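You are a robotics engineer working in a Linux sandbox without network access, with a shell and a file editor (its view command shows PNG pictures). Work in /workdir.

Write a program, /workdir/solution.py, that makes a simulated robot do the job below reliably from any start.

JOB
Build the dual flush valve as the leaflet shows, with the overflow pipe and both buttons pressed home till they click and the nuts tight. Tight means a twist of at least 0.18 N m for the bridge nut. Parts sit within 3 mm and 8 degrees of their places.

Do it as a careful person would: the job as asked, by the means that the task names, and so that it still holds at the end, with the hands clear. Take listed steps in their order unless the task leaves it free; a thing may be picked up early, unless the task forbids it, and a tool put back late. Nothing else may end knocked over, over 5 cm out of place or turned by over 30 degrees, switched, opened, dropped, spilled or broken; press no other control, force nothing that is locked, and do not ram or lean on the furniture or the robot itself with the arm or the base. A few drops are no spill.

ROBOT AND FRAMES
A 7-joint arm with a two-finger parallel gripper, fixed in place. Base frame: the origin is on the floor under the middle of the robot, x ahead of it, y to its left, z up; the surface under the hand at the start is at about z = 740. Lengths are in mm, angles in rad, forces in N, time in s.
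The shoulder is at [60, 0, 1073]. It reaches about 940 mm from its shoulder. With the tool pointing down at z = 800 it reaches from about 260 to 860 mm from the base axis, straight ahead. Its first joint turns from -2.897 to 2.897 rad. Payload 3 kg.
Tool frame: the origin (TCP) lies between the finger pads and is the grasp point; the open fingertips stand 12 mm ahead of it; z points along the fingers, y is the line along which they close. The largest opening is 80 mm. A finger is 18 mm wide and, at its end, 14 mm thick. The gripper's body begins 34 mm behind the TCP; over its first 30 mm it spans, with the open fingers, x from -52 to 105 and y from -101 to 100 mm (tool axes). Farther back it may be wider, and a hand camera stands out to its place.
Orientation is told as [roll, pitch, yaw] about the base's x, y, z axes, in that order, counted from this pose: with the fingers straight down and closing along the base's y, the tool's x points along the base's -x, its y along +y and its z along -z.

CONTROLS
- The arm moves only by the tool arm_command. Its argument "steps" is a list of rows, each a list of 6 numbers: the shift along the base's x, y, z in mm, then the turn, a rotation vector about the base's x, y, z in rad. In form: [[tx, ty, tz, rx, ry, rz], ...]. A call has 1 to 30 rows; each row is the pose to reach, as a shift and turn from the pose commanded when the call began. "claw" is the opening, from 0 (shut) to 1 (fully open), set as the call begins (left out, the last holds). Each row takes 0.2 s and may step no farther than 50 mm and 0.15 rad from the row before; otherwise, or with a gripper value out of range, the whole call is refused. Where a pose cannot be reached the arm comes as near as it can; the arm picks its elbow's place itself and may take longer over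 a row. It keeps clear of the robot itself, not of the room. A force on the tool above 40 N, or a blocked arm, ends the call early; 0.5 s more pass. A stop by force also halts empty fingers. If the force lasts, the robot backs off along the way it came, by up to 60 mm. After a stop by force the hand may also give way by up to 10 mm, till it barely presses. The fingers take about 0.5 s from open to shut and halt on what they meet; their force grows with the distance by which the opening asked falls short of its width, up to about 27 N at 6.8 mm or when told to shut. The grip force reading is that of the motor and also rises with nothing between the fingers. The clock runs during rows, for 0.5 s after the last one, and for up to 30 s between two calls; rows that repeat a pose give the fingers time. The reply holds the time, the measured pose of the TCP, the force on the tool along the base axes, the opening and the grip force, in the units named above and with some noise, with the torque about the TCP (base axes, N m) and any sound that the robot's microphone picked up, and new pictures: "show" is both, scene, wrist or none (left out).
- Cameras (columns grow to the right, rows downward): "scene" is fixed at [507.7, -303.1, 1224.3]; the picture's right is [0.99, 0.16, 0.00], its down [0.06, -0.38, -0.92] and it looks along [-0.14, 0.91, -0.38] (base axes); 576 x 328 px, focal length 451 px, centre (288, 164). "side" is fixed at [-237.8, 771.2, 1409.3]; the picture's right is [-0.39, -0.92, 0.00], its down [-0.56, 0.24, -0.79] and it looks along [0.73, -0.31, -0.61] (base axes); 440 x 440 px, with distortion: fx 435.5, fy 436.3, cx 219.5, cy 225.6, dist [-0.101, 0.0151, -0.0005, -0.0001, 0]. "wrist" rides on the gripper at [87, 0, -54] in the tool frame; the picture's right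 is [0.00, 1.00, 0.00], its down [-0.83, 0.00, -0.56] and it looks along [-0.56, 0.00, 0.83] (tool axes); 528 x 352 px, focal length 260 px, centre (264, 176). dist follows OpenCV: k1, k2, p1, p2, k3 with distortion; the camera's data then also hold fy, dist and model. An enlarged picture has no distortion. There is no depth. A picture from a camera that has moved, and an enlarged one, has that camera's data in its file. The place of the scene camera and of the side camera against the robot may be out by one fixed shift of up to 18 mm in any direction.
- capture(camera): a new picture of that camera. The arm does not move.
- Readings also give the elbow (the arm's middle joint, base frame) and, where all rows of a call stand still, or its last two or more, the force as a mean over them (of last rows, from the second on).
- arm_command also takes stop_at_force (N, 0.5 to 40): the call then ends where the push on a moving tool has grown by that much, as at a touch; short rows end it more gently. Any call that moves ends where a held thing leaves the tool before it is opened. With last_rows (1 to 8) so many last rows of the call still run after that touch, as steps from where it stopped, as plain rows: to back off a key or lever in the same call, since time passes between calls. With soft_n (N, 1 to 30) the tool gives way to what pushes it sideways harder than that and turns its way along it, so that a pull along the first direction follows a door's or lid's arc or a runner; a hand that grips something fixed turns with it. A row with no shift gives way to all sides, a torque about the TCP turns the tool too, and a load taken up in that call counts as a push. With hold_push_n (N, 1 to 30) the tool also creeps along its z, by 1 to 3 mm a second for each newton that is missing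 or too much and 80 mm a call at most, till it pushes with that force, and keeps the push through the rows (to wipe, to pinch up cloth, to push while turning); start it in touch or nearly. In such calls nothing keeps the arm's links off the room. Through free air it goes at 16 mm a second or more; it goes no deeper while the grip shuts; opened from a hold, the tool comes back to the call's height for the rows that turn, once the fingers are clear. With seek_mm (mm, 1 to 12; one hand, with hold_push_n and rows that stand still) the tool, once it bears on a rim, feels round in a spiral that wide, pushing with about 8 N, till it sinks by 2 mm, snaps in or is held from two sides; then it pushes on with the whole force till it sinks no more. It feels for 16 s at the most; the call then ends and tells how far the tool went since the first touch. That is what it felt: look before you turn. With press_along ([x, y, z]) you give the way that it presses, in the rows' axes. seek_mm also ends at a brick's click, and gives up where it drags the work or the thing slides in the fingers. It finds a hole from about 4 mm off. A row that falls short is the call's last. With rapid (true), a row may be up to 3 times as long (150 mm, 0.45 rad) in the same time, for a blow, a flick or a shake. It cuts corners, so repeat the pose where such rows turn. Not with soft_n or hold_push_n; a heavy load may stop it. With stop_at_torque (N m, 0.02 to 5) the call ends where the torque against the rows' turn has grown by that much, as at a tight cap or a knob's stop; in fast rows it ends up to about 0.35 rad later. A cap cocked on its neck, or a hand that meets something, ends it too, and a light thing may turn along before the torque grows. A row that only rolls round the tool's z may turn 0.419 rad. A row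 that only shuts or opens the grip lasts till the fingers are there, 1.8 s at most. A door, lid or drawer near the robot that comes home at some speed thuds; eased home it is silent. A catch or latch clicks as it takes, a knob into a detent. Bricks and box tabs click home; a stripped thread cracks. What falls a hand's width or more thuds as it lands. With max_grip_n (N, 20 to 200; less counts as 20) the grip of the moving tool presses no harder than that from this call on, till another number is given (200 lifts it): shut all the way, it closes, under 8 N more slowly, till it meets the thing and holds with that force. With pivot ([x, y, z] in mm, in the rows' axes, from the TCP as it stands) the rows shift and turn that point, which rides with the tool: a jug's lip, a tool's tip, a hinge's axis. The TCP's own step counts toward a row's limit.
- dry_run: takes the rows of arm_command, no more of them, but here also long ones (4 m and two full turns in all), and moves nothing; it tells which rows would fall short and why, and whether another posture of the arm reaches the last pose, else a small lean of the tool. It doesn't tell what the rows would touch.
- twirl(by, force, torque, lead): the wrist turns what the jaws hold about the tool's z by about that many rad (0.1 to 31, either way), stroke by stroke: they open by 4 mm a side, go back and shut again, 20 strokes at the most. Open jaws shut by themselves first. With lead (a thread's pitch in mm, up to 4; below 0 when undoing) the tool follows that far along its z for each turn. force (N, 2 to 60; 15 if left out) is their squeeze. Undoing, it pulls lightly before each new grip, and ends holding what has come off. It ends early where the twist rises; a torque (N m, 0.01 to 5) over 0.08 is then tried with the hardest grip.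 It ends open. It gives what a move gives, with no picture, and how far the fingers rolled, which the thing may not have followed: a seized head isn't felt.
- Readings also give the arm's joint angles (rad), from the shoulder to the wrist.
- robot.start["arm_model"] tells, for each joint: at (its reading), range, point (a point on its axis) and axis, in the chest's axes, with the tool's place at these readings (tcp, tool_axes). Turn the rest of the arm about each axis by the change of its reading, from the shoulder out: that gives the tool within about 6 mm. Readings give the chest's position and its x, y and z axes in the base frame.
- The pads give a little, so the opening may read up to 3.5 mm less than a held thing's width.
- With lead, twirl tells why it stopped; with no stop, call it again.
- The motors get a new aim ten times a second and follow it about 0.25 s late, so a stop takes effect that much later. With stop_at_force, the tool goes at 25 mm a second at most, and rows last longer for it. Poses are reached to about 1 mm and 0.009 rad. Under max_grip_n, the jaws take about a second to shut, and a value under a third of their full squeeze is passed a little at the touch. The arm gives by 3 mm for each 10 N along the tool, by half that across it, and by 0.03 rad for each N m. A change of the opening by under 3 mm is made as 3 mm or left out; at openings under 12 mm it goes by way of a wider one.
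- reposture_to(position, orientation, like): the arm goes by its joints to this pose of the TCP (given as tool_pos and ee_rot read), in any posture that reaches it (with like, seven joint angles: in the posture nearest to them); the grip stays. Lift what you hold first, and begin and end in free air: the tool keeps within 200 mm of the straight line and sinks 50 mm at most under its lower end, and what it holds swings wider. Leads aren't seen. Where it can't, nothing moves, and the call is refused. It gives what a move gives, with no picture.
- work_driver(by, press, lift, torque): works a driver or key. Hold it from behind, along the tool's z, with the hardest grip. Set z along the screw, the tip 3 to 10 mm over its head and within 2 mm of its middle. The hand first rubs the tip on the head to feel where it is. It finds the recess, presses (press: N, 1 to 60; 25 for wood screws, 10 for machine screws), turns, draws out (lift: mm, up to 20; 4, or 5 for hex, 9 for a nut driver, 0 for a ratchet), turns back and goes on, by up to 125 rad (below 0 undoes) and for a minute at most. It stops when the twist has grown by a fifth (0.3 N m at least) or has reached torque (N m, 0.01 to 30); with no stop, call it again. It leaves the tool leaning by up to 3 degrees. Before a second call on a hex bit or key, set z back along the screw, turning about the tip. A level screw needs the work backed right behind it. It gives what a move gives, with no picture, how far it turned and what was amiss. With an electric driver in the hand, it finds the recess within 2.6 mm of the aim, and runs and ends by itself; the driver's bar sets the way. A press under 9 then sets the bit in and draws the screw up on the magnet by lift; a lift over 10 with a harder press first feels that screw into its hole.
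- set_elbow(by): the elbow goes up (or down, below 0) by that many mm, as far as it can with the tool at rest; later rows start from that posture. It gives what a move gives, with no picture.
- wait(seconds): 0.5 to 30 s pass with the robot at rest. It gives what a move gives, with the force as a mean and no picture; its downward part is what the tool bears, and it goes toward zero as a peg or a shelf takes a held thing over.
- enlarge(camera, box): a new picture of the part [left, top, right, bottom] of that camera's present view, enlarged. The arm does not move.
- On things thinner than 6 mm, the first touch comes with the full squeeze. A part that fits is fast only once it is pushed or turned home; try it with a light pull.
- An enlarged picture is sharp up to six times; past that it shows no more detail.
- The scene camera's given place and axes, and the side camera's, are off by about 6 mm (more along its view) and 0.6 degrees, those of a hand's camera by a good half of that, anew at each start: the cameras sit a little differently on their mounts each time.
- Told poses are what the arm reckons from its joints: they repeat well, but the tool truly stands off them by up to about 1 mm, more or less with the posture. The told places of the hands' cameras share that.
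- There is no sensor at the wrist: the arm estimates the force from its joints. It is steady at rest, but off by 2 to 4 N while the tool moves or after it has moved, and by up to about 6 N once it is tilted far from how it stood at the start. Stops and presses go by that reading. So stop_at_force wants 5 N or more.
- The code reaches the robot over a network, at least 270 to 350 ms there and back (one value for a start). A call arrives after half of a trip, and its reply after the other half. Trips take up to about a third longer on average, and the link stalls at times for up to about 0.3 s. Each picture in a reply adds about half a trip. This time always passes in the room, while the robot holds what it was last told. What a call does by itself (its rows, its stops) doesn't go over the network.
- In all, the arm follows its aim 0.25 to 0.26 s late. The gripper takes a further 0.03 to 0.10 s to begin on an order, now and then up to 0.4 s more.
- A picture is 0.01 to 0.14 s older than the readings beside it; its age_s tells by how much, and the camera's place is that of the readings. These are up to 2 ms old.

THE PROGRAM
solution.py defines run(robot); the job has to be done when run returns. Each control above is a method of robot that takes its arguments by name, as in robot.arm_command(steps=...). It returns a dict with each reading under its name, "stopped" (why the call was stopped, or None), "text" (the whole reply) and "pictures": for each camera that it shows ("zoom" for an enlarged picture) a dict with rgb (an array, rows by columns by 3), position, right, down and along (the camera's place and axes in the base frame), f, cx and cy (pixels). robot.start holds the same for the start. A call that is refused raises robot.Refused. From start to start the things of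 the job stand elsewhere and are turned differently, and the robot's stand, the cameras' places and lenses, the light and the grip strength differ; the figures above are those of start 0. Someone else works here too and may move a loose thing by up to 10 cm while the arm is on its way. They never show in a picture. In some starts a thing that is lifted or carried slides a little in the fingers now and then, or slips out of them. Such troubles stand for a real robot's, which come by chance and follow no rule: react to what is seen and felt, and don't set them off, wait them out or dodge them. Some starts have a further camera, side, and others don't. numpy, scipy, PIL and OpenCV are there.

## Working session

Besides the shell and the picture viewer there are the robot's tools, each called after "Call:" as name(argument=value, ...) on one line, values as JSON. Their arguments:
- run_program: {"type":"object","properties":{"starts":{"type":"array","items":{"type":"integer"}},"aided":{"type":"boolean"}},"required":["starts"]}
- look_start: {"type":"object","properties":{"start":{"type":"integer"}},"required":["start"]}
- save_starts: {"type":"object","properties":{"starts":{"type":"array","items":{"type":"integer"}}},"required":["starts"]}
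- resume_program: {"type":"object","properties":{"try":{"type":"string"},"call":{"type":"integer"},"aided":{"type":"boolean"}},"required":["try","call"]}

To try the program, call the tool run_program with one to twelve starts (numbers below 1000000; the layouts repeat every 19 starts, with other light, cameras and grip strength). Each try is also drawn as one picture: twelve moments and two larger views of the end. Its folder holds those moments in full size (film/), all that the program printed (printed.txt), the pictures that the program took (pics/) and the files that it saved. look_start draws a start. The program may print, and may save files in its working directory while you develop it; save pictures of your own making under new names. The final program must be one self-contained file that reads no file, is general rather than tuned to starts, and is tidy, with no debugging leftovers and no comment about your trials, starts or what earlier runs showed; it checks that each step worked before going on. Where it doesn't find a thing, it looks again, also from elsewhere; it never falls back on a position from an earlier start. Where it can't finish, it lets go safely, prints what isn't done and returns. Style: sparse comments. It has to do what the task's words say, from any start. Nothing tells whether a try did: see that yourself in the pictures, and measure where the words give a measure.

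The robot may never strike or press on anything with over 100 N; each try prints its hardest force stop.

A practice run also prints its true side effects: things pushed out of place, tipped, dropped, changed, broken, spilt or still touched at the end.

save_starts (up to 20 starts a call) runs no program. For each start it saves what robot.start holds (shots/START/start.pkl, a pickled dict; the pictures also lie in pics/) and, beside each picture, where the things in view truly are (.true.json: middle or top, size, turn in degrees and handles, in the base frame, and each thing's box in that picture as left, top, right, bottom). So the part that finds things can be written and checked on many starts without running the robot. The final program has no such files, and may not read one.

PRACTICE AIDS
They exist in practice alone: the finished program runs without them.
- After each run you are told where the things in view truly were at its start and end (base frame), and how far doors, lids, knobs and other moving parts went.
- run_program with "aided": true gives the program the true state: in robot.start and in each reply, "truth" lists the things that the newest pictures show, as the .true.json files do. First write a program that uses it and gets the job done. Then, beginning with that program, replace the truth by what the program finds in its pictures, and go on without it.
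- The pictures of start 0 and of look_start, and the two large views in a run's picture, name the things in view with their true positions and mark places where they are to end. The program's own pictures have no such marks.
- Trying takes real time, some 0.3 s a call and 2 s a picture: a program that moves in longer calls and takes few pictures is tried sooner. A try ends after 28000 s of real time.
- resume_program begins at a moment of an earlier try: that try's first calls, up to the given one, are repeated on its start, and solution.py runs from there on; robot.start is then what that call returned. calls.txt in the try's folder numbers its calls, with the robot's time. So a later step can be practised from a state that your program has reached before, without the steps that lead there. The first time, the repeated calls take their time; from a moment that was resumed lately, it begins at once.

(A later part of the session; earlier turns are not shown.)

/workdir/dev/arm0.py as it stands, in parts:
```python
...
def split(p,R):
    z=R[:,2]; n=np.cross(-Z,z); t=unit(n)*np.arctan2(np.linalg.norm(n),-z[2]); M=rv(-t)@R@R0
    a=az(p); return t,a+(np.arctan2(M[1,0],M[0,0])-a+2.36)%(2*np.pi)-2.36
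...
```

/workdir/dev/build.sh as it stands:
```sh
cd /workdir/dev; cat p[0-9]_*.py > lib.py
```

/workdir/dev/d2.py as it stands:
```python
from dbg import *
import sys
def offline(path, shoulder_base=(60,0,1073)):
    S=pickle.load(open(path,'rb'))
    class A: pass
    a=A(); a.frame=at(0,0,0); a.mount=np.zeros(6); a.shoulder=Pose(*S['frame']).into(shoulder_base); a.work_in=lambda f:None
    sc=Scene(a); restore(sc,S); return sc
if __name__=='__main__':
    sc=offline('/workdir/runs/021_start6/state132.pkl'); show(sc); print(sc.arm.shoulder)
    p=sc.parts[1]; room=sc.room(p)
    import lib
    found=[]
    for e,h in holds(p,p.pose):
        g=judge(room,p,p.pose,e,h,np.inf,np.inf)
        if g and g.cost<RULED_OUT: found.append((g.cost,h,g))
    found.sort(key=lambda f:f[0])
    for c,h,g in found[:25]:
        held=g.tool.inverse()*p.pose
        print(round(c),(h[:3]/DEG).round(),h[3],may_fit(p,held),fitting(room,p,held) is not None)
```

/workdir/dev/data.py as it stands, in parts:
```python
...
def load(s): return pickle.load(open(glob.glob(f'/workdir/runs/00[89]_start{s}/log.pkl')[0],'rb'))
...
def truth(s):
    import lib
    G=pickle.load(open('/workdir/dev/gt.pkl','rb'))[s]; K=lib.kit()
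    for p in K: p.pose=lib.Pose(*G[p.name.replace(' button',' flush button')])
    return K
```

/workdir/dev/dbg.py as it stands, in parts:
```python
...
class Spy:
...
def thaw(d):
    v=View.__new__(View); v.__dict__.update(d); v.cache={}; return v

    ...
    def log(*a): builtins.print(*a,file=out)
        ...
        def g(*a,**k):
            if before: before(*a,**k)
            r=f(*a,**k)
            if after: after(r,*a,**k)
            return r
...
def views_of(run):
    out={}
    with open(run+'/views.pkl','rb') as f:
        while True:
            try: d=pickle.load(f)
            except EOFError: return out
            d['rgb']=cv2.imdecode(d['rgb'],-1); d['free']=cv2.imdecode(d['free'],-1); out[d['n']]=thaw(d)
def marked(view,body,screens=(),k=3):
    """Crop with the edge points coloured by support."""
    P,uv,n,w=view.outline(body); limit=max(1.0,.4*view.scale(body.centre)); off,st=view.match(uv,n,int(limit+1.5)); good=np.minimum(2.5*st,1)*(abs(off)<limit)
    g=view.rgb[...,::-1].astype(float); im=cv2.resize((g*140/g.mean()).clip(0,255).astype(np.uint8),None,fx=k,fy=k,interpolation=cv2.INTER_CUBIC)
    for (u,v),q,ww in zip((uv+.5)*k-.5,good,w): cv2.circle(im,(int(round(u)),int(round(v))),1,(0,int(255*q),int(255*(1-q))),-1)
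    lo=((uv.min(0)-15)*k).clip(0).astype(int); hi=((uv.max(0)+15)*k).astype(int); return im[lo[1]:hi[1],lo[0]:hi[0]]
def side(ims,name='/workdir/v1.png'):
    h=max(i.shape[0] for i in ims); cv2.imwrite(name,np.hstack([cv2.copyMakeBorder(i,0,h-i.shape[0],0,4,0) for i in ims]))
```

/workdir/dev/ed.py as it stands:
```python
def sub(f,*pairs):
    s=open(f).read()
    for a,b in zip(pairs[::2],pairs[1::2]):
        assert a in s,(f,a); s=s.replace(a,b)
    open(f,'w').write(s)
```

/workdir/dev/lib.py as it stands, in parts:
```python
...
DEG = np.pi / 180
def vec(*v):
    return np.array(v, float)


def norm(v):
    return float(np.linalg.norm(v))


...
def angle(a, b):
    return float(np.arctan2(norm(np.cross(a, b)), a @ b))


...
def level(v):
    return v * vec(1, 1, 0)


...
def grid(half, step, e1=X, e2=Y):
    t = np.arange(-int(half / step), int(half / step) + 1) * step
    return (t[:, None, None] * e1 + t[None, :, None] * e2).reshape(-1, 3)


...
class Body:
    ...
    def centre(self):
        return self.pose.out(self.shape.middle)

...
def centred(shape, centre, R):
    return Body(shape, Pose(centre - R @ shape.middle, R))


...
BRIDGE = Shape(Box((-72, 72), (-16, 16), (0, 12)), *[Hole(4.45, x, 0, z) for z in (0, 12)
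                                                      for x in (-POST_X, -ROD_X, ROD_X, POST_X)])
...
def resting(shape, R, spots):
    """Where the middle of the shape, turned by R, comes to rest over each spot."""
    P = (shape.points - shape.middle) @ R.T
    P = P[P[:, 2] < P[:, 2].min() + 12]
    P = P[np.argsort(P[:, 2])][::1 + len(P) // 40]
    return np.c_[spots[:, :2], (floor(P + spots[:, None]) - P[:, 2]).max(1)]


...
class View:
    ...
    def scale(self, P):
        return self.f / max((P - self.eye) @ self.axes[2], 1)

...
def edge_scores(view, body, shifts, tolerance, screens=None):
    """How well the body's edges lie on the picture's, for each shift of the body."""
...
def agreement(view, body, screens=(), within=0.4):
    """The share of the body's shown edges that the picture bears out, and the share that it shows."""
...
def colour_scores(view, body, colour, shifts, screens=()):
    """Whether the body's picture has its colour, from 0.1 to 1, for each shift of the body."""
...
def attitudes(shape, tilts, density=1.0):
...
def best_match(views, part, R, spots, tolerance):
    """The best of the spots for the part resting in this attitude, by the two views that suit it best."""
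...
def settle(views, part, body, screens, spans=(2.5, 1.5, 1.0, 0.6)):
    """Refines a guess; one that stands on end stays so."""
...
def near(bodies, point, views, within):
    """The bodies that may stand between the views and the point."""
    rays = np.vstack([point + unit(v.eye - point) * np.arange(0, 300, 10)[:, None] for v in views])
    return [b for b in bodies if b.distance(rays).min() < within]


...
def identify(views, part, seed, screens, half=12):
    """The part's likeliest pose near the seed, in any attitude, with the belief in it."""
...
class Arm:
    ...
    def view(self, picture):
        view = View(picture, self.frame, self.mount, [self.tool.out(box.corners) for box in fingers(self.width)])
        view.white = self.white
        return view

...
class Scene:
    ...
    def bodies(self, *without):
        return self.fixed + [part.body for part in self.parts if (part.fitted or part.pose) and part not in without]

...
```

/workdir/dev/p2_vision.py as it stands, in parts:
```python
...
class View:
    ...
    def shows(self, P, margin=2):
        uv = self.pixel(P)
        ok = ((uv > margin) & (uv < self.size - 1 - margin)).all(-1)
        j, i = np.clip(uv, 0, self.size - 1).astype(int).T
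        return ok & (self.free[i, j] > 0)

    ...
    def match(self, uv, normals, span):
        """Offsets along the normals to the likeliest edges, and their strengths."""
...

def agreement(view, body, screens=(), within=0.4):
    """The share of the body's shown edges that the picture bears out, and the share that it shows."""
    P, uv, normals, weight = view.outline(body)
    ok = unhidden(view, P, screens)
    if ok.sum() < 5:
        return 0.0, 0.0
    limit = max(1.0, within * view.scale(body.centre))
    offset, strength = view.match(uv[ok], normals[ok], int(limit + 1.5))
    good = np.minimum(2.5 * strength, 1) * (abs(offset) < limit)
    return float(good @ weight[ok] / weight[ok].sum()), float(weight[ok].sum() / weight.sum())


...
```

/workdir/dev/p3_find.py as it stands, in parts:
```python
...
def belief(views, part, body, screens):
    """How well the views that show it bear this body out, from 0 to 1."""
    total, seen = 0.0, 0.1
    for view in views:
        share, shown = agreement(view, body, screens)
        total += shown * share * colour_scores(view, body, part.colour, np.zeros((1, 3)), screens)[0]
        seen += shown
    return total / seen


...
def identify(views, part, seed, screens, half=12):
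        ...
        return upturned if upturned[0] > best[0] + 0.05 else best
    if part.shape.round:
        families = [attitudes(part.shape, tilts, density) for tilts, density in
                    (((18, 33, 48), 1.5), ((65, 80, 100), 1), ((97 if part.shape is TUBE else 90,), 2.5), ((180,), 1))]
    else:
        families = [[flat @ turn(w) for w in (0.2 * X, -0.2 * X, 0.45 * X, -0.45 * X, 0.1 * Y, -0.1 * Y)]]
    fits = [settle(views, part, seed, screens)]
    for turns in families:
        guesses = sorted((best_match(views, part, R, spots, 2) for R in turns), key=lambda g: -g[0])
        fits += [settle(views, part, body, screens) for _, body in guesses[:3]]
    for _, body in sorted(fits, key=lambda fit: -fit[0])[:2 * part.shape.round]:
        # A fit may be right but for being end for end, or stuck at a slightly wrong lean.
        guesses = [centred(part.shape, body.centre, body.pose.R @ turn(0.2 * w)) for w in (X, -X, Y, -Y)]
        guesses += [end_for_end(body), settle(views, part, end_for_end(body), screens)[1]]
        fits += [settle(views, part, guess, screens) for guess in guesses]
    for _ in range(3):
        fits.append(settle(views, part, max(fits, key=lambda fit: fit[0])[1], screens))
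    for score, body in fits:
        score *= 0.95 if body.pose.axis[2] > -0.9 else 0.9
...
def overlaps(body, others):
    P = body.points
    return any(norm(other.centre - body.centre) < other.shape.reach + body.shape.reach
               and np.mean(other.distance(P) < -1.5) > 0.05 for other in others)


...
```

```bash
cd /workdir/runs; grep -n "nut\|missing" 034_start306/log.txt | head -60 | cut -c1-200; for r in 026_start59 027_start78; do echo $r; grep -n "nut" $r/log.txt | head -14 | cut -c1-160; done; echo; grep -h "    id" 033_start20*/log.txt | awk '{s=0; for(i=1;i<=NF;i++) if ($i ~ /^0\.[0-9][0-9]$/) s=$i; if (s<0.62) print}' | grep -v pan | cut -c1-120
```

```text
14:    id left bridge nut pan 0.70 [ -82. -124.    7.] 0
15:    id right bridge nut pan 0.47 [ 202. -213.    4.] 90
16:    id right bridge nut [84, 86] 0.50 [ 202. -211.    5.] 91
43:    id right bridge nut pan 0.47 [ 202. -213.    4.] 90
44:    id right bridge nut [167, 169] 0.48 [ 202. -211.    5.] 91
45:    id right bridge nut [174, 177] 0.37 [41. 80. 19.] 88
46:    id right bridge nut pan 0.32 [-6. 75. 28.] 93
47:  missing ['right bridge nut'] tilted [('large button', 32)]
106:    id right bridge nut pan 0.51 [ 202. -211.    5.] 89
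107:    id right bridge nut [492, 494] 0.49 [ 202. -211.    5.] 91
108:    id right bridge nut [498, 500] 0.37 [-50. -66.  12.] 60
109:    id right bridge nut [504, 508] 0.48 [ 56. -66.  13.] 61
110:    id right bridge nut pan 0.40 [ 202. -213.    5.] 90
111:    id right bridge nut [511, 514] 0.51 [ 202. -211.    5.] 91
112:    id right bridge nut pan 0.40 [ 1. 79. 23.] 92
113:    id right bridge nut pan 0.33 [-4. 26. 25.] 108
114:  missing ['right bridge nut'] tilted [('large button', 32)]
153:    id right bridge nut [722, 726] 0.57 [-11. -96.  15.] 117
154:    id right bridge nut pan 0.48 [ 203. -213.    1.] 90
155:    id right bridge nut [730, 734] 0.47 [ 202. -211.    5.] 91
156:    id right bridge nut [737, 740] 0.37 [ 37. -73.  14.] 56
157:    id right bridge nut pan 0.48 [ 203. -213.    1.] 90
158:    id right bridge nut [761, 764] 0.53 [ 202. -211.    5.] 91
159:    id right bridge nut [777, 779] 0.37 [ 77. -63.  10.] 55
160:  missing ['valve bridge'] tilted [('right bridge nut', 117), ('blue push rod', 90), ('large button', 32)]
165:    id right bridge nut [831, 833] 0.46 [ -0. -93.  14.] 118
166:  again right bridge nut None
167:    id right bridge nut [848, 850] 0.46 [-15. -95.  12.] 116
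168:    id right bridge nut pan 0.48 [ 202. -213.    5.] 90
169:    id right bridge nut [854, 856] 0.48 [ 202. -211.    5.] 91
170:    id right bridge nut [861, 863] 0.52 [ 54. -67.  12.] 57
171:    id right bridge nut pan 0.40 [41. 82. 21.] 93
172:    id right bridge nut pan 0.31 [ -83. -122.    6.] 50
173:    id right bridge nut [903, 905] 0.32 [ -83. -122.    8.] 40
174:    id right bridge nut pan 0.48 [ 202. -213.    5.] 90
175:    id right bridge nut [909, 911] 0.53 [ 202. -211.    5.] 91
176:    id right bridge nut pan 0.43 [-50.  82.  19.] 91
177:    id right bridge nut [915, 918] 0.39 [-50.  82.  19.] 92
178:  missing ['valve bridge'] tilted [('right bridge nut', 91), ('blue push rod', 90), ('large button', 32)]
182:  missing ['valve bridge'] tilted [('right bridge nut', 91), ('blue push rod', 90), ('large button', 32)]
195:  missing ['valve bridge'] tilted [('right bridge nut', 91), ('blue push rod', 90), ('large button', 32)]
200:  missing ['valve bridge'] tilted [('right bridge nut', 91), ('blue push rod', 90), ('large button', 32)]
204:  missing ['valve bridge'] tilted [('right bridge nut', 91), ('blue push rod', 90), ('large button', 32)]
217:  missing ['valve bridge'] tilted [('right bridge nut', 91), ('blue push rod', 90), ('large button', 32)]
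222:  missing ['valve bridge'] tilted [('right bridge nut', 91), ('blue push rod', 90), ('large button', 32)]
226:  missing ['valve bridge'] tilted [('right bridge nut', 91), ('blue push rod', 90), ('large button', 32)]
240:  missing ['valve bridge'] tilted [('right bridge nut', 91), ('blue push rod', 90), ('large button', 32)]
246:  missing ['valve bridge'] tilted [('right bridge nut', 91), ('blue push rod', 90), ('large button', 32)]
251:  missing ['valve bridge'] tilted [('right bridge nut', 91), ('blue push rod', 90), ('large button', 32)]
262:Not in place: valve bridge, left bridge nut, right bridge nut, green push rod, blue push rod, small button, large button.
026_start59
9:    id left bridge nut pan 0.77 [ -82. -124.    7.] 0
10:    id right bridge nut pan 0.42 [ 203. -211.    5.] 89
11:    id right bridge nut [79, 82] 0.60 [ 203. -211.    5.] 91
027_start78
16:    id left bridge nut pan 0.42 [ -82. -123.    7.] 0
17:    id left bridge nut [103, 106] 0.71 [ -82. -124.    7.] 0
18:    id right bridge nut [109, 112] 0.58 [ 202. -211.    5.] 91
35:    id right bridge nut pan 0.31 [ 202. -215.    5.] 87
36:    id right bridge nut [170, 173] 0.57 [ 202. -212.    5.] 91
37:  missing [] tilted [('right bridge nut', 91), ('large button', 32)]
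126:== bring left bridge nut #545 t842 real1002
127:  again left bridge nut (array([ -82.4, -123.5,    7.4]), 0)
133:== secure left bridge nut #575 t885 real1052
136:== tighten left bridge nut #582 t892 real1059
142:== secure left bridge nut #593 t1066 real1397
145:== bring right bridge nut #602 t1076 real1405
146:    id right bridge nut [605, 607] 0.58 [ 202. -211.    5.] 91
147:  again right bridge nut (array([ 201.8, -211.5,    5.2]), 91)

    id flush seal [107, 112] 0.59 [-140.   30.   12.] 180
    id overflow pipe [122, 125] 0.61 [-275.  -35.   52.] 0
    id green push rod [147, 151] 0.61 [312.  26.  28.] 0
    id overflow pipe [428, 430] 0.57 [-275.  -35.   52.] 0
    id right bridge nut [94, 96] 0.59 [  79. -201.    3.] 49
    id green push rod [735, 738] 0.59 [180.  74.  28.] 0
    id small button [113, 115] 0.41 [-56.  -2.  27.] 91
    id small button [120, 123] 0.36 [275.  95.   2.] 31
    id flush seal [143, 146] 0.59 [-140.   29.   12.] 178
```

```bash
cd /workdir/dev; cat > d16.py <<'EOF'
from d2 import *
import glob
run='/workdir/runs/034_start306'; V=views_of(run); sc=offline(sorted(glob.glob(run+'/state*.pkl'),key=lambda f:int(f.split('state')[1][:-4]))[0]); p=sc.parts[8]
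ims=[]
for ns,c in ((84,86),(202,-211,5)),((504,508),(56,-66,13)):
    views=[V[n] for n in ns]; s,b=identify(views,p,centred(NUT,vec(*c),np.eye(3)),sc.bodies(p))
    print(s,b.centre,b.pose.axis,[(np.round(agreement(v,b,sc.bodies(p)),2),colour_scores(v,b,p.colour,np.zeros((1,3))),round(v.scale(b.centre),1)) for v in views])
    ims+=[marked(v,b,k=3) for v in views]
side(ims)
EOF
python3 d16.py
```

```text
0.4998089658153713 [ 202.01 -210.85    4.66] [-0.07 -1.   -0.01] [(array([0.64, 1.  ]), array([1.]), np.float64(4.2)), (array([0.47, 1.  ]), array([1.]), np.float64(4.2))]
0.2754476919206981 [ 63.53 -51.24  27.58] [ 0.9  -0.    0.43] [(array([0.07, 1.  ]), array([1.]), np.float64(4.3)), (array([0.54, 1.  ]), array([1.]), np.float64(4.1))]
```

View /workdir/v1.png

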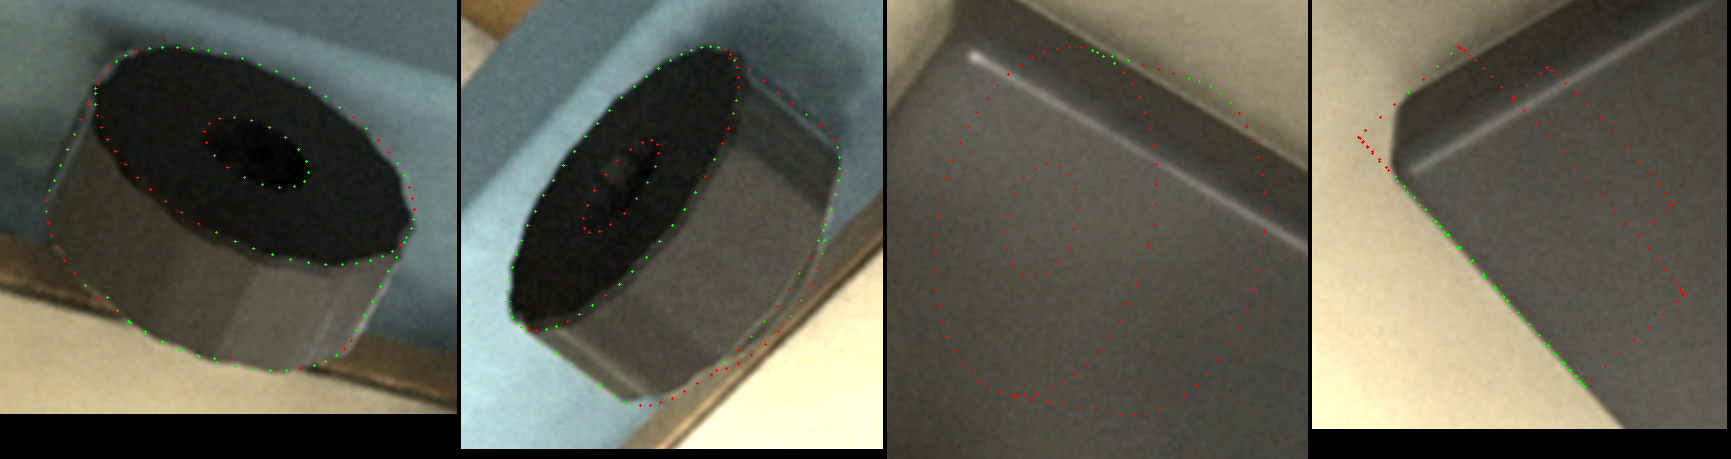

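```bash
cd /workdir/dev; sed -n 1,60p data.py; cat > /tmp/e5.py <<'EOF'
import sys; sys.path.insert(0,'/workdir/dev')
from ed import sub
sub('p2_vision.py','''def agreement(view, body, screens=(), within=0.4):
    """The share of the body's shown edges that the picture bears out, and the share that it shows."""
''','''def agreement(view, body, screens=(), all_round=False):
    """The share of the body's shown edges that the picture bears out, and the share that it shows.
    With all_round, edges that all run one way count for little."""
''','''    limit = max(1.0, within * view.scale(body.centre))
    offset, strength = view.match(uv[ok], normals[ok], int(limit + 1.5))
    good = np.minimum(2.5 * strength, 1) * (abs(offset) < limit)
    return float(good @ weight[ok] / weight[ok].sum()), float(weight[ok].sum() / weight.sum())
''','''    normals, shown = normals[ok], weight[ok]
    limit = max(1.0, 0.4 * view.scale(body.centre))
    offset, strength = view.match(uv[ok], normals, int(limit + 1.5))
    good = shown * np.minimum(2.5 * strength, 1) * (abs(offset) < limit)
    share = good.sum() / shown.sum()
    if all_round:
        borne, whole = (abs(np.linalg.det(normals.T * w @ normals)) for w in (good, shown))
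        share = min(share, 1.1 * np.sqrt(borne / (whole + 1e-6)))
    return float(share), float(shown.sum() / weight.sum())
''')
sub('p3_find.py','share, shown = agreement(view, body, screens)','share, shown = agreement(view, body, screens, all_round=True)')
EOF
python3 /tmp/e5.py; sh build.sh; cat > b2.py <<'EOF'
from d2 import *
import glob,re,data
RUNS=[r for r in sorted(glob.glob('/workdir/runs/02[67]_*')+glob.glob('/workdir/runs/03[0134]_*'))]
half=int(sys.argv[1]); seen=set()
for run in RUNS[half::2]:
    try: V=views_of(run); L=open(run+'/log.txt').read().split('\n')
    except Exception: continue
    states=sorted(glob.glob(run+'/state*.pkl'),key=lambda f:int(f.split('state')[1][:-4]))
    if not states: continue
    sc=offline(states[0]); K=data.truth(int(run.split('start')[1])%19)
    T=[(q.name.split()[-1],q.body.centre) for q in K]+[(m[1].split()[-1],vec(*map(float,m[2].split()))) for l in L for m in [re.match(r'  TRUTH (.*?) \[(.*?)\]',l)] if m]
    for l in L:
        m=re.match(r'== (bring|secure|survey).*#(\d+)',l)
        if m:
            try: sc=offline(run+'/state%s.pkl'%m[2])
            except FileNotFoundError: pass
        m=re.match(r'    id (.*) \[(\d+), (\d+)\] ([\d.]+) \[(.*)\] (\d+)',l)
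        if not m or not .38<float(m[4])<.63: continue
        p=[q for q in sc.parts if q.name==m[1]][0]; c=vec(*map(float,m[5].split())); key=(run,p.shape,*np.round(c/15))
        if key in seen or p.shape is BRIDGE or int(m[3]) not in V: continue
        seen.add(key); views=[V[int(m[2])],V[int(m[3])]]; others=[x for x in sc.bodies(p) if norm(x.centre-c)>10]
        b,body=identify(views,p,centred(p.shape,c,np.eye(3)),others)
        true=any(n==p.name.split()[-1] and norm(level(t-body.centre))<8 for n,t in T)
        print('T' if true else 'F','%.2f'%b,'old',m[4],run[-12:],m[2],p.name,c,m[6],body.centre.round(),round(angle(body.pose.axis,Z)/DEG),'OVER' if overlaps(body,others) else '',np.round([agreement(v,body,others,True)[0] for v in views],2),flush=True)
EOF
export OMP_NUM_THREADS=1 OPENBLAS_NUM_THREADS=1; (python3 b2.py 0 > /tmp/a.txt 2>&1 & python3 b2.py 1 > /tmp/b.txt 2>&1; wait); cat /tmp/a.txt /tmp/b.txt | wc -l
```

```text
import pickle,glob,numpy as np
def load(s): return pickle.load(open(glob.glob(f'/workdir/runs/00[89]_start{s}/log.pkl')[0],'rb'))
def pics(L,tag): return [r for r in L if r.get('tag')==tag]
import cv2
def stations(s):
    import lib
    L=load(s); cal=pickle.load(open('/workdir/dev/cal.pkl','rb')); J=lib.Pose(*cal[s][:2]); m=cal[s][2]; out=[]
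    F=pics(L,'fwdfull')+pics(L,'revfull'); T=pics(L,'fwd')+pics(L,'rev')
    for k,f in enumerate(F):
        pic=lib.stitched(f['pictures']['zoom'],[t['pictures']['zoom'] for t in T[4*k:4*k+4]])
        tool=J.inverse()*lib.Pose(f['p'],f['R'])
        out.append(lib.View(pic,J,m,[tool.out(b.corners) for b in lib.fingers(80)]))
    return out
def truth(s):
    import lib
    G=pickle.load(open('/workdir/dev/gt.pkl','rb'))[s]; K=lib.kit()
    for p in K: p.pose=lib.Pose(*G[p.name.replace(' button',' flush button')])
    return K
128
```

```bash
cat /tmp/a.txt /tmp/b.txt | grep "^T" | sort -k2,2n | cut -c1-150 | head -45; echo; cat /tmp/a.txt /tmp/b.txt | grep "^F" | sort -k2,2nr | cut -c1-150 | head -40; grep -h Error /tmp/a.txt /tmp/b.txt
```

```text
T 0.21 old 0.48 034_start303 898 green push rod [106.  78.   9.] 90 [106.  67.   9.] 105  [0.15 0.31]
T 0.42 old 0.55 /027_start85 945 green push rod [123.  58.  28.] 0 [123.  58.  28.] 0  [0.55 0.33]
T 0.50 old 0.50 034_start306 84 right bridge nut [ 202. -211.    5.] 91 [ 202. -211.    5.] 91  [0.64 0.47]
T 0.50 old 0.55 /027_start77 744 green push rod [301.  -2.  28.] 0 [301.  -2.  28.] 0  [0.5  0.54]
T 0.52 old 0.56 034_start306 63 green push rod [235. -64.  28.] 0 [235. -64.  28.] 0  [0.57 0.53]
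T 0.54 old 0.53 /027_start78 195 flush seal [-140.   30.   11.] 177 [-140.   30.   11.] 177  [0.58 0.68]
T 0.54 old 0.54 /027_start78 121 overflow pipe [-275.  -33.   52.] 0 [-275.  -33.   52.] 0  [0.43 0.69]
T 0.54 old 0.54 034_start300 120 overflow pipe [-275.  -34.   52.] 0 [-275.  -34.   52.] 180  [0.58 0.69]
T 0.54 old 0.56 /027_start78 69 green push rod [235. -64.  28.] 0 [235. -64.  28.] 0  [0.54 0.59]
T 0.54 old 0.57 034_start300 72 green push rod [181.  72.  28.] 0 [181.  72.  28.] 0  [0.64 0.5 ]
T 0.54 old 0.59 /026_start75 738 green push rod [106.  35.  28.] 0 [106.  35.  28.] 0  [0.5  0.63]
T 0.54 old 0.59 034_start306 73 blue push rod [ 38. -95.  28.] 0 [ 38. -95.  28.] 0  [0.61 0.53]
T 0.54 old 0.60 /027_start78 86 blue push rod [ 38. -95.  28.] 0 [ 38. -95.  28.] 0  [0.57 0.57]
T 0.55 old 0.54 034_start304 113 flush seal [-140.   30.   12.] 180 [-140.   30.   11.] 176  [0.68 0.6 ]
T 0.55 old 0.55 034_start301 135 flush seal [-140.   29.   12.] 180 [-140.   29.   12.] 180  [0.69 0.6 ]
T 0.55 old 0.56 034_start300 1216 blue push rod [ 57. -49.  42.] 0 [ 57. -49.  42.] 0  [0.58 0.58]
T 0.55 old 0.56 034_start306 192 flush seal [-140.   30.   11.] 180 [-140.   30.   11.] 180  [0.73 0.55]
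T 0.55 old 0.59 /026_start73 637 blue push rod [295.  51.  28.] 0 [295.  51.  28.] 0  [0.47 0.68]
T 0.55 old 0.59 033_start205 735 green push rod [180.  74.  28.] 0 [180.  74.  28.] 0  [0.57 0.58]
T 0.55 old 0.62 033_start205 123 blue push rod [ 87. -91.  28.] 0 [ 87. -91.  28.] 0  [0.47 0.68]
T 0.56 old 0.56 034_start304 959 green push rod [220.  -3.  28.] 0 [220.  -3.  28.] 0  [0.55 0.62]
T 0.56 old 0.56 034_start305 886 green push rod [301.  -2.  28.] 0 [301.  -2.  28.] 0  [0.62 0.55]
T 0.56 old 0.62 033_start205 99 overflow pipe [-275.  -36.   52.] 0 [-275.  -36.   52.] 0  [0.38 0.81]
T 0.57 old 0.56 /026_start70 63 flush seal [-141.   28.   12.] 176 [-141.   28.   12.] 176  [0.57 0.76]
T 0.57 old 0.58 /027_start78 109 right bridge nut [ 202. -211.    5.] 91 [ 202. -212.    5.] 91  [0.68 0.58]
T 0.57 old 0.59 /027_start80 60 blue push rod [121. 112.   1.] 79 [121. 112.   1.] 78  [0.65 0.61]
T 0.57 old 0.61 034_start300 93 blue push rod [ 87. -92.  28.] 0 [ 87. -92.  28.] 0  [0.65 0.54]
T 0.58 old 0.58 /027_start78 133 lift tube [-231.   63.   40.] 0 [-231.   63.   40.] 0  [0.54 0.67]
T 0.58 old 0.58 /027_start78 158 large float [-250. -147.   13.] 0 [-250. -147.   13.] 0  [0.59 0.62]
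T 0.58 old 0.58 /030_start89 99 overflow pipe [-275.  -35.   52.] 0 [-275.  -35.   52.] 0  [0.53 0.7 ]
T 0.58 old 0.58 031_start104 134 flush seal [-139.   31.   11.] 177 [-140.   31.   12.] 179  [0.72 0.64]
T 0.58 old 0.58 031_start106 379 lift tube [-20. -95.  16.] 97 [-20. -95.  16.] 97  [0.7  0.59]
T 0.58 old 0.59 033_start208 143 flush seal [-140.   29.   12.] 178 [-140.   29.   12.] 178  [0.57 0.79]
T 0.58 old 0.59 034_start305 77 blue push rod [-172.   90.   19.] 0 [-172.   90.   19.] 0  [0.61 0.61]
T 0.58 old 0.60 031_start104 1373 green push rod [123.  58.  28.] 0 [123.  58.  28.] 0  [0.53 0.69]
T 0.59 old 0.56 /030_start86 113 right bridge nut [271. -16.   8.] 0 [270. -16.   8.] 0  [0.74 0.51]
T 0.59 old 0.59 /030_start87 400 overflow pipe [-275.  -35.   52.] 0 [-275.  -35.   52.] 0  [0.56 0.68]
T 0.59 old 0.59 /030_start89 133 flush seal [-140.   30.   12.] 179 [-140.   30.   11.] 177  [0.77 0.61]
T 0.59 old 0.59 033_start202 107 flush seal [-140.   30.   12.] 180 [-140.   30.   12.] 180  [0.7  0.68]
T 0.59 old 0.59 033_start205 94 right bridge nut [  79. -201.    3.] 49 [  79. -201.    3.] 49  [0.55 0.76]
T 0.59 old 0.60 /027_start77 139 blue push rod [-172.   90.   19.] 0 [-172.   90.   19.] 0  [0.69 0.56]
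T 0.59 old 0.60 031_start106 190 flush seal [-106.   19.    3.] 0 [-106.   19.    3.] 0  [0.54 0.7 ]
T 0.59 old 0.60 034_start307 100 flush seal [-140.   30.   12.] 180 [-140.   30.   12.] 180  [0.73 0.65]
T 0.60 old 0.58 031_start105 1446 small button [-166. -130.   11.] 83 [-167. -130.   11.] 86  [0.61 0.72]
T 0.60 old 0.60 /027_start80 493 overflow pipe [-275.  -34.   52.] 0 [-275.  -34.   52.] 0  [0.5  0.76]

F 0.68 old 0.51 /030_start76 977 green push rod [99. 54.  8.] 89 [112.  42.   8.] 90  [0.74 0.77]
F 0.66 old 0.62 /027_start85 338 lift tube [  41. -127.   16.] 97 [  41. -127.   16.] 97  [0.66 0.8 ]
F 0.64 old 0.50 031_start100 684 left bridge nut [ 69. -42.  22.] 0 [ 68. -43.  21.] 3  [0.68 0.74]
F 0.63 old 0.61 /030_start89 515 small float [-144. -146.   19.] 87 [-146. -146.   19.] 88  [0.58 0.82]
F 0.62 old 0.47 /030_start76 970 green push rod [98. 54.  7.] 89 [112.  42.   7.] 91  [0.64 0.72]
F 0.62 old 0.61 /027_start85 289 lift tube [-148.  -35.   16.] 98 [-148.  -35.   16.] 98  [0.73 0.65]
F 0.62 old 0.62 /027_start85 359 lift tube [  38. -130.   15.] 98 [  38. -130.   15.] 98  [0.69 0.68]
F 0.62 old 0.62 034_start306 534 small float [-225. -102.   10.] 0 [-225. -102.   10.] 0  [0.64 0.67]
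F 0.62 old 0.62 034_start307 1048 blue push rod [ 93. -46.   8.] 89 [ 93. -46.   8.] 89  [0.8  0.58]
F 0.61 old 0.61 /030_start91 795 blue push rod [  55. -103.    7.] 90 [  55. -103.    7.] 90  [0.76 0.59]
F 0.61 old 0.62 /030_start89 831 left bridge nut [106.  69.   7.] 180 [106.  69.   7.] 180  [0.71 0.72]
F 0.60 old 0.52 /027_start85 685 overflow pipe [-218. -151.   10.] 90 [-218. -151.   12.] 90  [0.66 0.68]
F 0.60 old 0.59 /030_start86 439 large float [ 235. -145.   25.] 90 [ 235. -144.   25.] 90  [0.61 0.71]
F 0.60 old 0.62 /030_start82 1186 green push rod [173. -86.   8.] 89 [174. -86.   8.] 90  [0.71 0.62]
F 0.58 old 0.58 034_start306 487 small float [-225. -102.   10.] 0 [-225. -102.   10.] 0  [0.6  0.62]
F 0.57 old 0.56 034_start305 1176 large button [-161. -149.   15.] 90 [-161. -149.   15.] 90  [0.65 0.61]
F 0.57 old 0.57 /030_start89 672 overflow pipe [-282.  -50.   52.] 0 [-282.  -50.   52.] 0  [0.54 0.66]
F 0.55 old 0.41 031_start106 1191 left bridge nut [-11.  71.  27.] 107 [ 5. 59. 25.] 25 OVER [0.75 0.54]
F 0.55 old 0.55 /030_start89 265 lift tube [-96. -52.  16.] 97 [-96. -52.  16.] 97  [0.63 0.58]
F 0.55 old 0.57 034_start305 257 lift tube [220. -71.  16.] 97 [220. -72.  16.] 98  [0.61 0.61]
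F 0.54 old 0.54 /027_start77 299 lift tube [224. -73.  16.] 97 [224. -73.  16.] 97  [0.63 0.56]
F 0.54 old 0.55 /030_start89 301 lift tube [-264. -131.   16.] 98 [-264. -131.   16.] 97  [0.68 0.52]
F 0.50 old 0.45 031_start107 1023 right bridge nut [-0. 60. 25.] 23 [ 0. 59. 24.] 19 OVER [0.44 0.79]
F 0.49 old 0.42 031_start104 1315 left bridge nut [18.  1. 29.] 87 [16.  0. 28.] 57 OVER [0.93 0.28]
F 0.46 old 0.42 031_start104 1684 left bridge nut [ 8. 61. 28.] 29 [ 4. 55. 21.] 33 OVER [0.46 0.7 ]
F 0.45 old 0.45 034_start305 126 small button [-56.  -0.  22.] 10 [-56.   0.  21.] 8  [0.51 0.51]
F 0.43 old 0.41 031_start100 1222 small button [59. -1. 22.] 35 [56.  1. 21.] 0  [0.41 0.52]
F 0.43 old 0.43 034_start303 99 small button [-56.   0.  22.] 10 [-56.   0.  22.] 9  [0.57 0.41]
F 0.42 old 0.51 031_start104 1397 left bridge nut [ 5. 60. 24.] 31 [ 4. 55. 21.] 31 OVER [0.58 0.46]
F 0.41 old 0.41 033_start208 113 small button [-56.  -2.  27.] 91 [-56.  -0.  21.] 5  [0.35 0.59]
F 0.41 old 0.47 031_start105 1433 small button [-56.  -1.  18.] 174 [-56.  -1.  18.] 180 OVER [0.76 0.17]
F 0.35 old 0.54 031_start106 1771 left bridge nut [ 0. 60. 25.] 25 [-1. 61. 26.] 92 OVER [0.3  0.52]
F 0.29 old 0.62 /030_start91 103 right bridge nut [  78. -202.    3.] 51 [  83. -215.    5.] 96  [0.38 0.34]
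F 0.26 old 0.47 /030_start86 126 right bridge nut [-13.  84.   9.] 101 [-1. 73. 28.] 52 OVER [0.27 0.3 ]
F 0.22 old 0.44 031_start107 1213 right bridge nut [69. 84. 10.] 80 [66. 87. 24.] 67  [0.14 0.35]
F 0.21 old 0.41 031_start107 1525 right bridge nut [-52.  82.  28.] 91 [-60.  70.  28.] 54  [0.4  0.05]
F 0.21 old 0.45 031_start107 1228 right bridge nut [-55.  86.   5.] 109 [-62.  78.  23.] 51  [0.36 0.11]
F 0.20 old 0.44 031_start107 1001 right bridge nut [-53.  87.  10.] 108 [-62.  77.  23.] 52  [0.33 0.11]
F 0.20 old 0.47 /030_start86 119 right bridge nut [44. 83. 15.] 93 [58. 74. 28.] 51  [0.02 0.43]
F 0.19 old 0.39 034_start306 915 right bridge nut [-50.  82.  19.] 92 [-62.  82.  23.] 92  [0.3  0.11]
```

```bash
cd /workdir/dev; cat > b3.py <<'EOF'
"""Collects close-up pairs of tilted parts with a reference pose."""
from d2 import *
import glob,re
out=[]; seen=set()
for run in sorted(glob.glob('/workdir/runs/02[67]_*')+glob.glob('/workdir/runs/03[0134]_*')):
    try: V=views_of(run); L=open(run+'/log.txt').read().split('\n')
    except Exception: continue
    states=sorted(glob.glob(run+'/state*.pkl'),key=lambda f:int(f.split('state')[1][:-4]))
    if not states: continue
    st=states[0]
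    for l in L:
        m=re.match(r'== (bring|secure|survey).*#(\d+)',l)
        if m and run+'/state%s.pkl'%m[2] in states: st=run+'/state%s.pkl'%m[2]
        m=re.match(r'    id (.*) \[(\d+), (\d+)\] ([\d.]+) \[(.*)\] (\d+)',l)
        if not m or float(m[4])<.56 or not 8<int(m[6])<170 or int(m[3]) not in V: continue
        c=vec(*map(float,m[5].split())); key=(run,m[1],*np.round(c/15))
        if key in seen: continue
        seen.add(key); views=[{k:x for k,x in V[int(n)].__dict__.items() if k!='cache'} for n in (m[2],m[3])]
        out.append((st,m[1],int(m[2]),float(m[4]),c,int(m[6]),views))
pickle.dump(out,open('/tmp/tilted.pkl','wb')); print(len(out))
EOF
cat > b4.py <<'EOF'
from d2 import *
C=pickle.load(open('/tmp/tilted.pkl','rb')); half=int(sys.argv[1]); bad=0; t0=time.time()
for k,(st,name,n,old,c,tilt,views) in list(enumerate(C))[half::2]:
    sc=offline(st); p=[q for q in sc.parts if q.name==name][0]; views=[thaw(v) for v in views]; others=[x for x in sc.bodies(p) if norm(x.centre-c)>10]
    b,body=identify(views,p,centred(p.shape,c+level(np.random.default_rng(k).normal(size=3))*3,np.eye(3)),others); t=angle(body.pose.axis,Z)/DEG
    if b<old-.08 or norm(body.centre-c)>3: bad+=1; print(k,st[14:-4],name,n,'old',old,c,tilt,'new %.2f'%b,body.centre.round(),round(t),flush=True)
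print('bad',bad,'of',len(C[half::2]),round(time.time()-t0))
EOF
export OMP_NUM_THREADS=1 OPENBLAS_NUM_THREADS=1; python3 b3.py; (timeout 500 python3 b4.py 0 > /tmp/a.txt 2>&1 & timeout 500 python3 b4.py 1 > /tmp/b.txt 2>&1; wait); cat /tmp/a.txt /tmp/b.txt
```

```text
114
42 030_start91/state146 right bridge nut 103 old 0.62 [  78. -202.    3.] 51 new 0.20 [  75. -204.    9.] 140
70 031_start106/state1410 left bridge nut 1486 old 0.64 [-15.   3.  27.] 54 new 0.25 [-26.  -9.  27.] 52
84 033_start208/state726 small button 773 old 0.74 [276.  96.   2.] 30 new 0.42 [276.  98.  -2.] 148
90 034_start303/state109 small button 105 old 0.82 [277.  94.   3.] 33 new 0.39 [276.  95.  -0.] 151
106 034_start306/state656 right bridge nut 722 old 0.57 [-11. -96.  15.] 117 new 0.14 [  0. -92.  15.] 57
bad 5 of 57 39
9 026_start75/state117 small button 114 old 0.74 [276.  95.   3.] 33 new 0.38 [277.  96.  -0.] 150
99 034_start305/state177 small button 132 old 0.64 [139. 101.   2.] 85 new 0.36 [139.  98.   2.] 79
bad 2 of 57 37
```

```bash
cd /workdir/dev; cat > d17.py <<'EOF'
from d2 import *
C=pickle.load(open('/tmp/tilted.pkl','rb')); ims=[]
for k in 90,42,99:
    st,name,n,old,c,tilt,views=C[k]
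    sc=offline(st); p=[q for q in sc.parts if q.name==name][0]; views=[thaw(v) for v in views]; others=near([x for x in sc.bodies(p) if norm(x.centre-c)>10],c,views,20)
    ref=max((settle(views,p,centred(p.shape,c,R),others) for R in attitudes(p.shape,(tilt,),3)),key=lambda f:f[0]); print(k,name,'ref %.2f'%ref[0],ref[1].centre,ref[1].pose.axis,'rest',resting(p.shape,ref[1].pose.R,ref[1].centre[None]))
    print('  match at ref',best_match(views,p,ref[1].pose.R,ref[1].centre+grid(4,1),2)[0],[ (edge_scores(v,ref[1],np.zeros((1,3)),2),colour_scores(v,ref[1],p.colour,np.zeros((1,3)))) for v in views])
    ims+=[marked(v,ref[1],k=2) for v in views]
    spots=c+level(np.random.default_rng(k).normal(size=3))*3+grid(12,2)
    for tilts,density in ((18, 33, 48), 1.5), ((65, 80, 100), 1), ((90,), 2.5):
        G=sorted((best_match(views,p,R,spots,2) for R in attitudes(p.shape,tilts,density)),key=lambda g:-g[0])
        for s,b in G[:6]:
            f=settle(views,p,b,others); print('   ',tilts,'%.2f'%s,b.centre-ref[1].centre,round(angle(b.pose.axis,ref[1].pose.axis)/DEG),'-> %.2f'%f[0],f[1].centre-ref[1].centre,round(angle(f[1].pose.axis,ref[1].pose.axis)/DEG))
side(ims)
EOF
python3 d17.py
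```

```text
90 small button ref 0.86 [276.6   94.11   3.  ] [-0.02  0.54  0.84] rest [[276.6   94.11   2.81]]
  match at ref 0.5022016912698746 [(array([0.48], dtype=float32), array([1.])), (array([0.52], dtype=float32), array([1.]))]
    (18, 33, 48) 0.60 [-0.16  0.45 -0.14] 63 -> 0.38 [-0.58  0.02 -0.94] 60
    (18, 33, 48) 0.57 [-0.16  0.45  1.56] 65 -> 0.35 [-0.15 -0.62  0.2 ] 60
    (18, 33, 48) 0.55 [-0.16  0.45 -0.14] 63 -> 0.32 [ 0.26 -0.88  0.64] 61
    (18, 33, 48) 0.54 [-0.16  0.45  1.96] 78 -> 0.25 [-0.13 -0.89  1.15] 67
    (18, 33, 48) 0.53 [-0.16  0.45  1.95] 80 -> 0.35 [ 0.12 -0.99 -0.21] 67
    (18, 33, 48) 0.53 [-0.16  2.45 -1.95] 50 -> 0.27 [ 0.19  0.78 -1.9 ] 55
    (65, 80, 100) 0.48 [-2.16 -1.55  3.57] 97 -> 0.18 [-1.25 -1.67  3.17] 103
    (65, 80, 100) 0.47 [-0.16  0.45 -0.35] 68 -> 0.23 [-0.61  0.14  0.36] 68
    (65, 80, 100) 0.46 [-0.16  0.45  0.03] 112 -> 0.24 [-0.26 -0.86  0.41] 116
    (65, 80, 100) 0.46 [-0.16 -1.55  4.86] 95 -> 0.18 [ 0.3  -2.05  3.84] 91
    (65, 80, 100) 0.45 [-0.16 -1.55  4.86] 94 -> 0.18 [-1.49 -2.4   4.97] 97
    (65, 80, 100) 0.45 [-0.16 -3.55  4.91] 84 -> 0.20 [ 0.02 -2.53  4.16] 80
    (90,) 0.44 [-0.16  0.45 -1.  ] 58 -> 0.27 [-0.24 -0.1  -0.12] 58
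    (90,) 0.44 [-0.16  2.45 -1.  ] 58 -> 0.24 [-0.61  1.61 -0.77] 65
    (90,) 0.44 [-0.16  0.45 -1.02] 58 -> 0.23 [-0.08  0.73 -1.92] 58
    (90,) 0.43 [-0.16  0.45 -1.02] 122 -> 0.22 [-0.11 -0.51 -0.44] 119
    (90,) 0.43 [-0.16  0.45 -1.  ] 60 -> 0.31 [-0.25 -0.37  0.32] 59
    (90,) 0.43 [-0.16  0.45 -1.  ] 122 -> 0.22 [ 0.08  0.14 -1.12] 120
42 right bridge nut ref 0.71 [  78.11 -201.95    3.25] [ 0.01 -0.78  0.63] rest [[  78.11 -201.95    3.56]]
  match at ref 0.3595588207244873 [(array([0.34], dtype=float32), array([1.])), (array([0.39], dtype=float32), array([1.]))]
    (18, 33, 48) 0.38 [-3.2  -3.17  4.32] 68 -> 0.20 [-3.88 -1.79  5.81] 53
    (18, 33, 48) 0.37 [-5.2  -1.17  1.79] 43 -> 0.13 [-5.66 -1.07  3.23] 44
    (18, 33, 48) 0.37 [-3.2  -1.17  5.76] 56 -> 0.21 [-4.02 -1.8   5.72] 53
    (18, 33, 48) 0.36 [-3.2  -1.17 -2.8 ] 33 -> 0.22 [-2.27 -0.63 -3.94] 37
    (18, 33, 48) 0.36 [-3.2   0.83  0.4 ] 25 -> 0.18 [-1.23  0.5   0.42] 31
    (18, 33, 48) 0.36 [ 0.8   0.83 -0.02] 3 -> 0.70 [-0.    0.02  0.02] 0
    (65, 80, 100) 0.49 [  0.8  -13.17   2.34] 49 -> 0.14 [  1.84 -12.59   2.07] 46
    (65, 80, 100) 0.37 [-5.2  -5.17  2.35] 139 -> 0.15 [-4.47 -4.62  0.21] 142
    (65, 80, 100) 0.36 [-5.2  -3.17  1.37] 43 -> 0.05 [-6.08 -2.72  2.1 ] 43
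    (65, 80, 100) 0.36 [ 4.8  -3.17  1.37] 42 -> 0.13 [ 4.37 -4.68  2.19] 43
    (65, 80, 100) 0.36 [0.8  0.83 7.58] 115 -> 0.10 [2.09 0.5  6.11] 115
    (65, 80, 100) 0.35 [-9.2   0.83  6.94] 115 -> 0.07 [-9.91  0.11  6.94] 114
    (90,) 0.36 [ -3.2  -13.17   1.24] 39 -> 0.18 [ -3.49 -12.49   0.89] 46
    (90,) 0.35 [-1.2  -7.17  1.25] 40 -> 0.10 [-0.18 -7.15  0.68] 41
    (90,) 0.34 [-3.2  -5.17  1.25] 138 -> 0.18 [-2.75 -5.54  0.88] 144
    (90,) 0.34 [ 0.8  -7.17  1.23] 140 -> 0.18 [ 1.44 -6.73  1.63] 140
    (90,) 0.33 [-5.2  -5.17  1.23] 42 -> 0.08 [-2.81 -4.77  1.08] 44
    (90,) 0.32 [-3.2  -3.17  1.24] 119 -> 0.18 [-2.99 -2.81  1.04] 114
99 small button ref 0.66 [139.1  100.53   1.71] [-0.01  1.    0.08] rest [[139.1  100.53   2.49]]
  match at ref 0.39040277898311615 [(array([0.37], dtype=float32), array([1.])), (array([0.41], dtype=float32), array([1.]))]
    (18, 33, 48) 0.46 [ 0.15 -2.93  1.14] 58 -> 0.27 [ 0.01 -2.58  0.1 ] 61
    (18, 33, 48) 0.46 [ 0.15 -0.93 -0.66] 70 -> 0.25 [-0.81 -0.96 -1.25] 70
    (18, 33, 48) 0.45 [ 0.15 -0.93  1.15] 87 -> 0.31 [ 0.03 -1.74 -0.18] 75
    (18, 33, 48) 0.45 [ 0.15 -2.93  2.13] 43 -> 0.22 [-0.08 -2.61  0.13] 44
    (18, 33, 48) 0.45 [-1.85 -0.93  1.15] 71 -> 0.26 [-0.62 -1.25 -0.81] 74
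    (18, 33, 48) 0.45 [ 0.15 -0.93  1.15] 102 -> 0.25 [ 0.13 -0.99  0.44] 97
    (65, 80, 100) 0.44 [ 2.15 -4.93  2.19] 151 -> 0.27 [ 0.89 -4.96  2.67] 146
    (65, 80, 100) 0.43 [ 0.15 -2.93  0.95] 29 -> 0.22 [ 0.92 -2.57  1.46] 28
    (65, 80, 100) 0.43 [ 0.15 -2.93  1.31] 166 -> 0.38 [-0.09 -2.76  0.1 ] 164
    (65, 80, 100) 0.42 [ 0.15 -2.93  0.93] 174 -> 0.30 [ 1.   -2.31  1.38] 168
    (65, 80, 100) 0.41 [ 2.15 -4.93  1.33] 151 -> 0.29 [ 0.72 -4.82  0.17] 151
    (65, 80, 100) 0.41 [ 0.15 -2.93  0.94] 78 -> 0.18 [-0.94 -3.06 -0.87] 79
    (90,) 0.44 [ 0.15 -2.93  0.28] 169 -> 0.28 [-0.27 -3.2  -1.21] 164
    (90,) 0.44 [ 0.15 -2.93  0.26] 176 -> 0.32 [ 0.   -3.4   0.03] 172
    (90,) 0.42 [ 0.15 -2.93  0.28] 169 -> 0.20 [-0.05 -2.49 -0.31] 166
    (90,) 0.41 [ 0.15 -0.93  0.28] 11 -> 0.66 [ 0.   -0.01  0.04] 1
    (90,) 0.40 [ 0.15 -4.93  0.29] 159 -> 0.22 [-0.2  -5.44  1.3 ] 167
    (90,) 0.40 [-1.85 -0.93  0.28] 80 -> 0.20 [-0.74 -1.31 -0.27] 77
```

```bash
cd /workdir/dev; cat > /tmp/e6.py <<'EOF'
import sys; sys.path.insert(0,'/workdir/dev')
from ed import sub
sub('p3_find.py','''        guesses = sorted((best_match(views, part, R, spots, 2) for R in turns), key=lambda g: -g[0])
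        fits += [settle(views, part, body, screens) for _, body in guesses[:3]]
''','''        guesses = [best_match(views, part, R, spots, 2)[1] for R in turns]
        guesses = [best_match(views, part, body.pose.R, body.centre + grid(3, 1), 1) for body in guesses]
        fits += [settle(views, part, body, screens) for _, body in sorted(guesses, key=lambda g: -g[0])[:8]]
''')
EOF
python3 /tmp/e6.py; sh build.sh; export OMP_NUM_THREADS=1 OPENBLAS_NUM_THREADS=1; (timeout 500 python3 b4.py 0 > /tmp/a.txt 2>&1 & timeout 500 python3 b4.py 1 > /tmp/b.txt 2>&1; wait); cat /tmp/a.txt /tmp/b.txt
```

```text
70 031_start106/state1410 left bridge nut 1486 old 0.64 [-15.   3.  27.] 54 new 0.29 [-24.   9.  28.] 101
106 034_start306/state656 right bridge nut 722 old 0.57 [-11. -96.  15.] 117 new 0.21 [-19. -99.   8.] 22
bad 2 of 57 59
29 030_start76/state1000 green push rod 1003 old 0.56 [98. 54.  7.] 89 new 0.68 [111.  42.   8.] 90
bad 1 of 57 57
```

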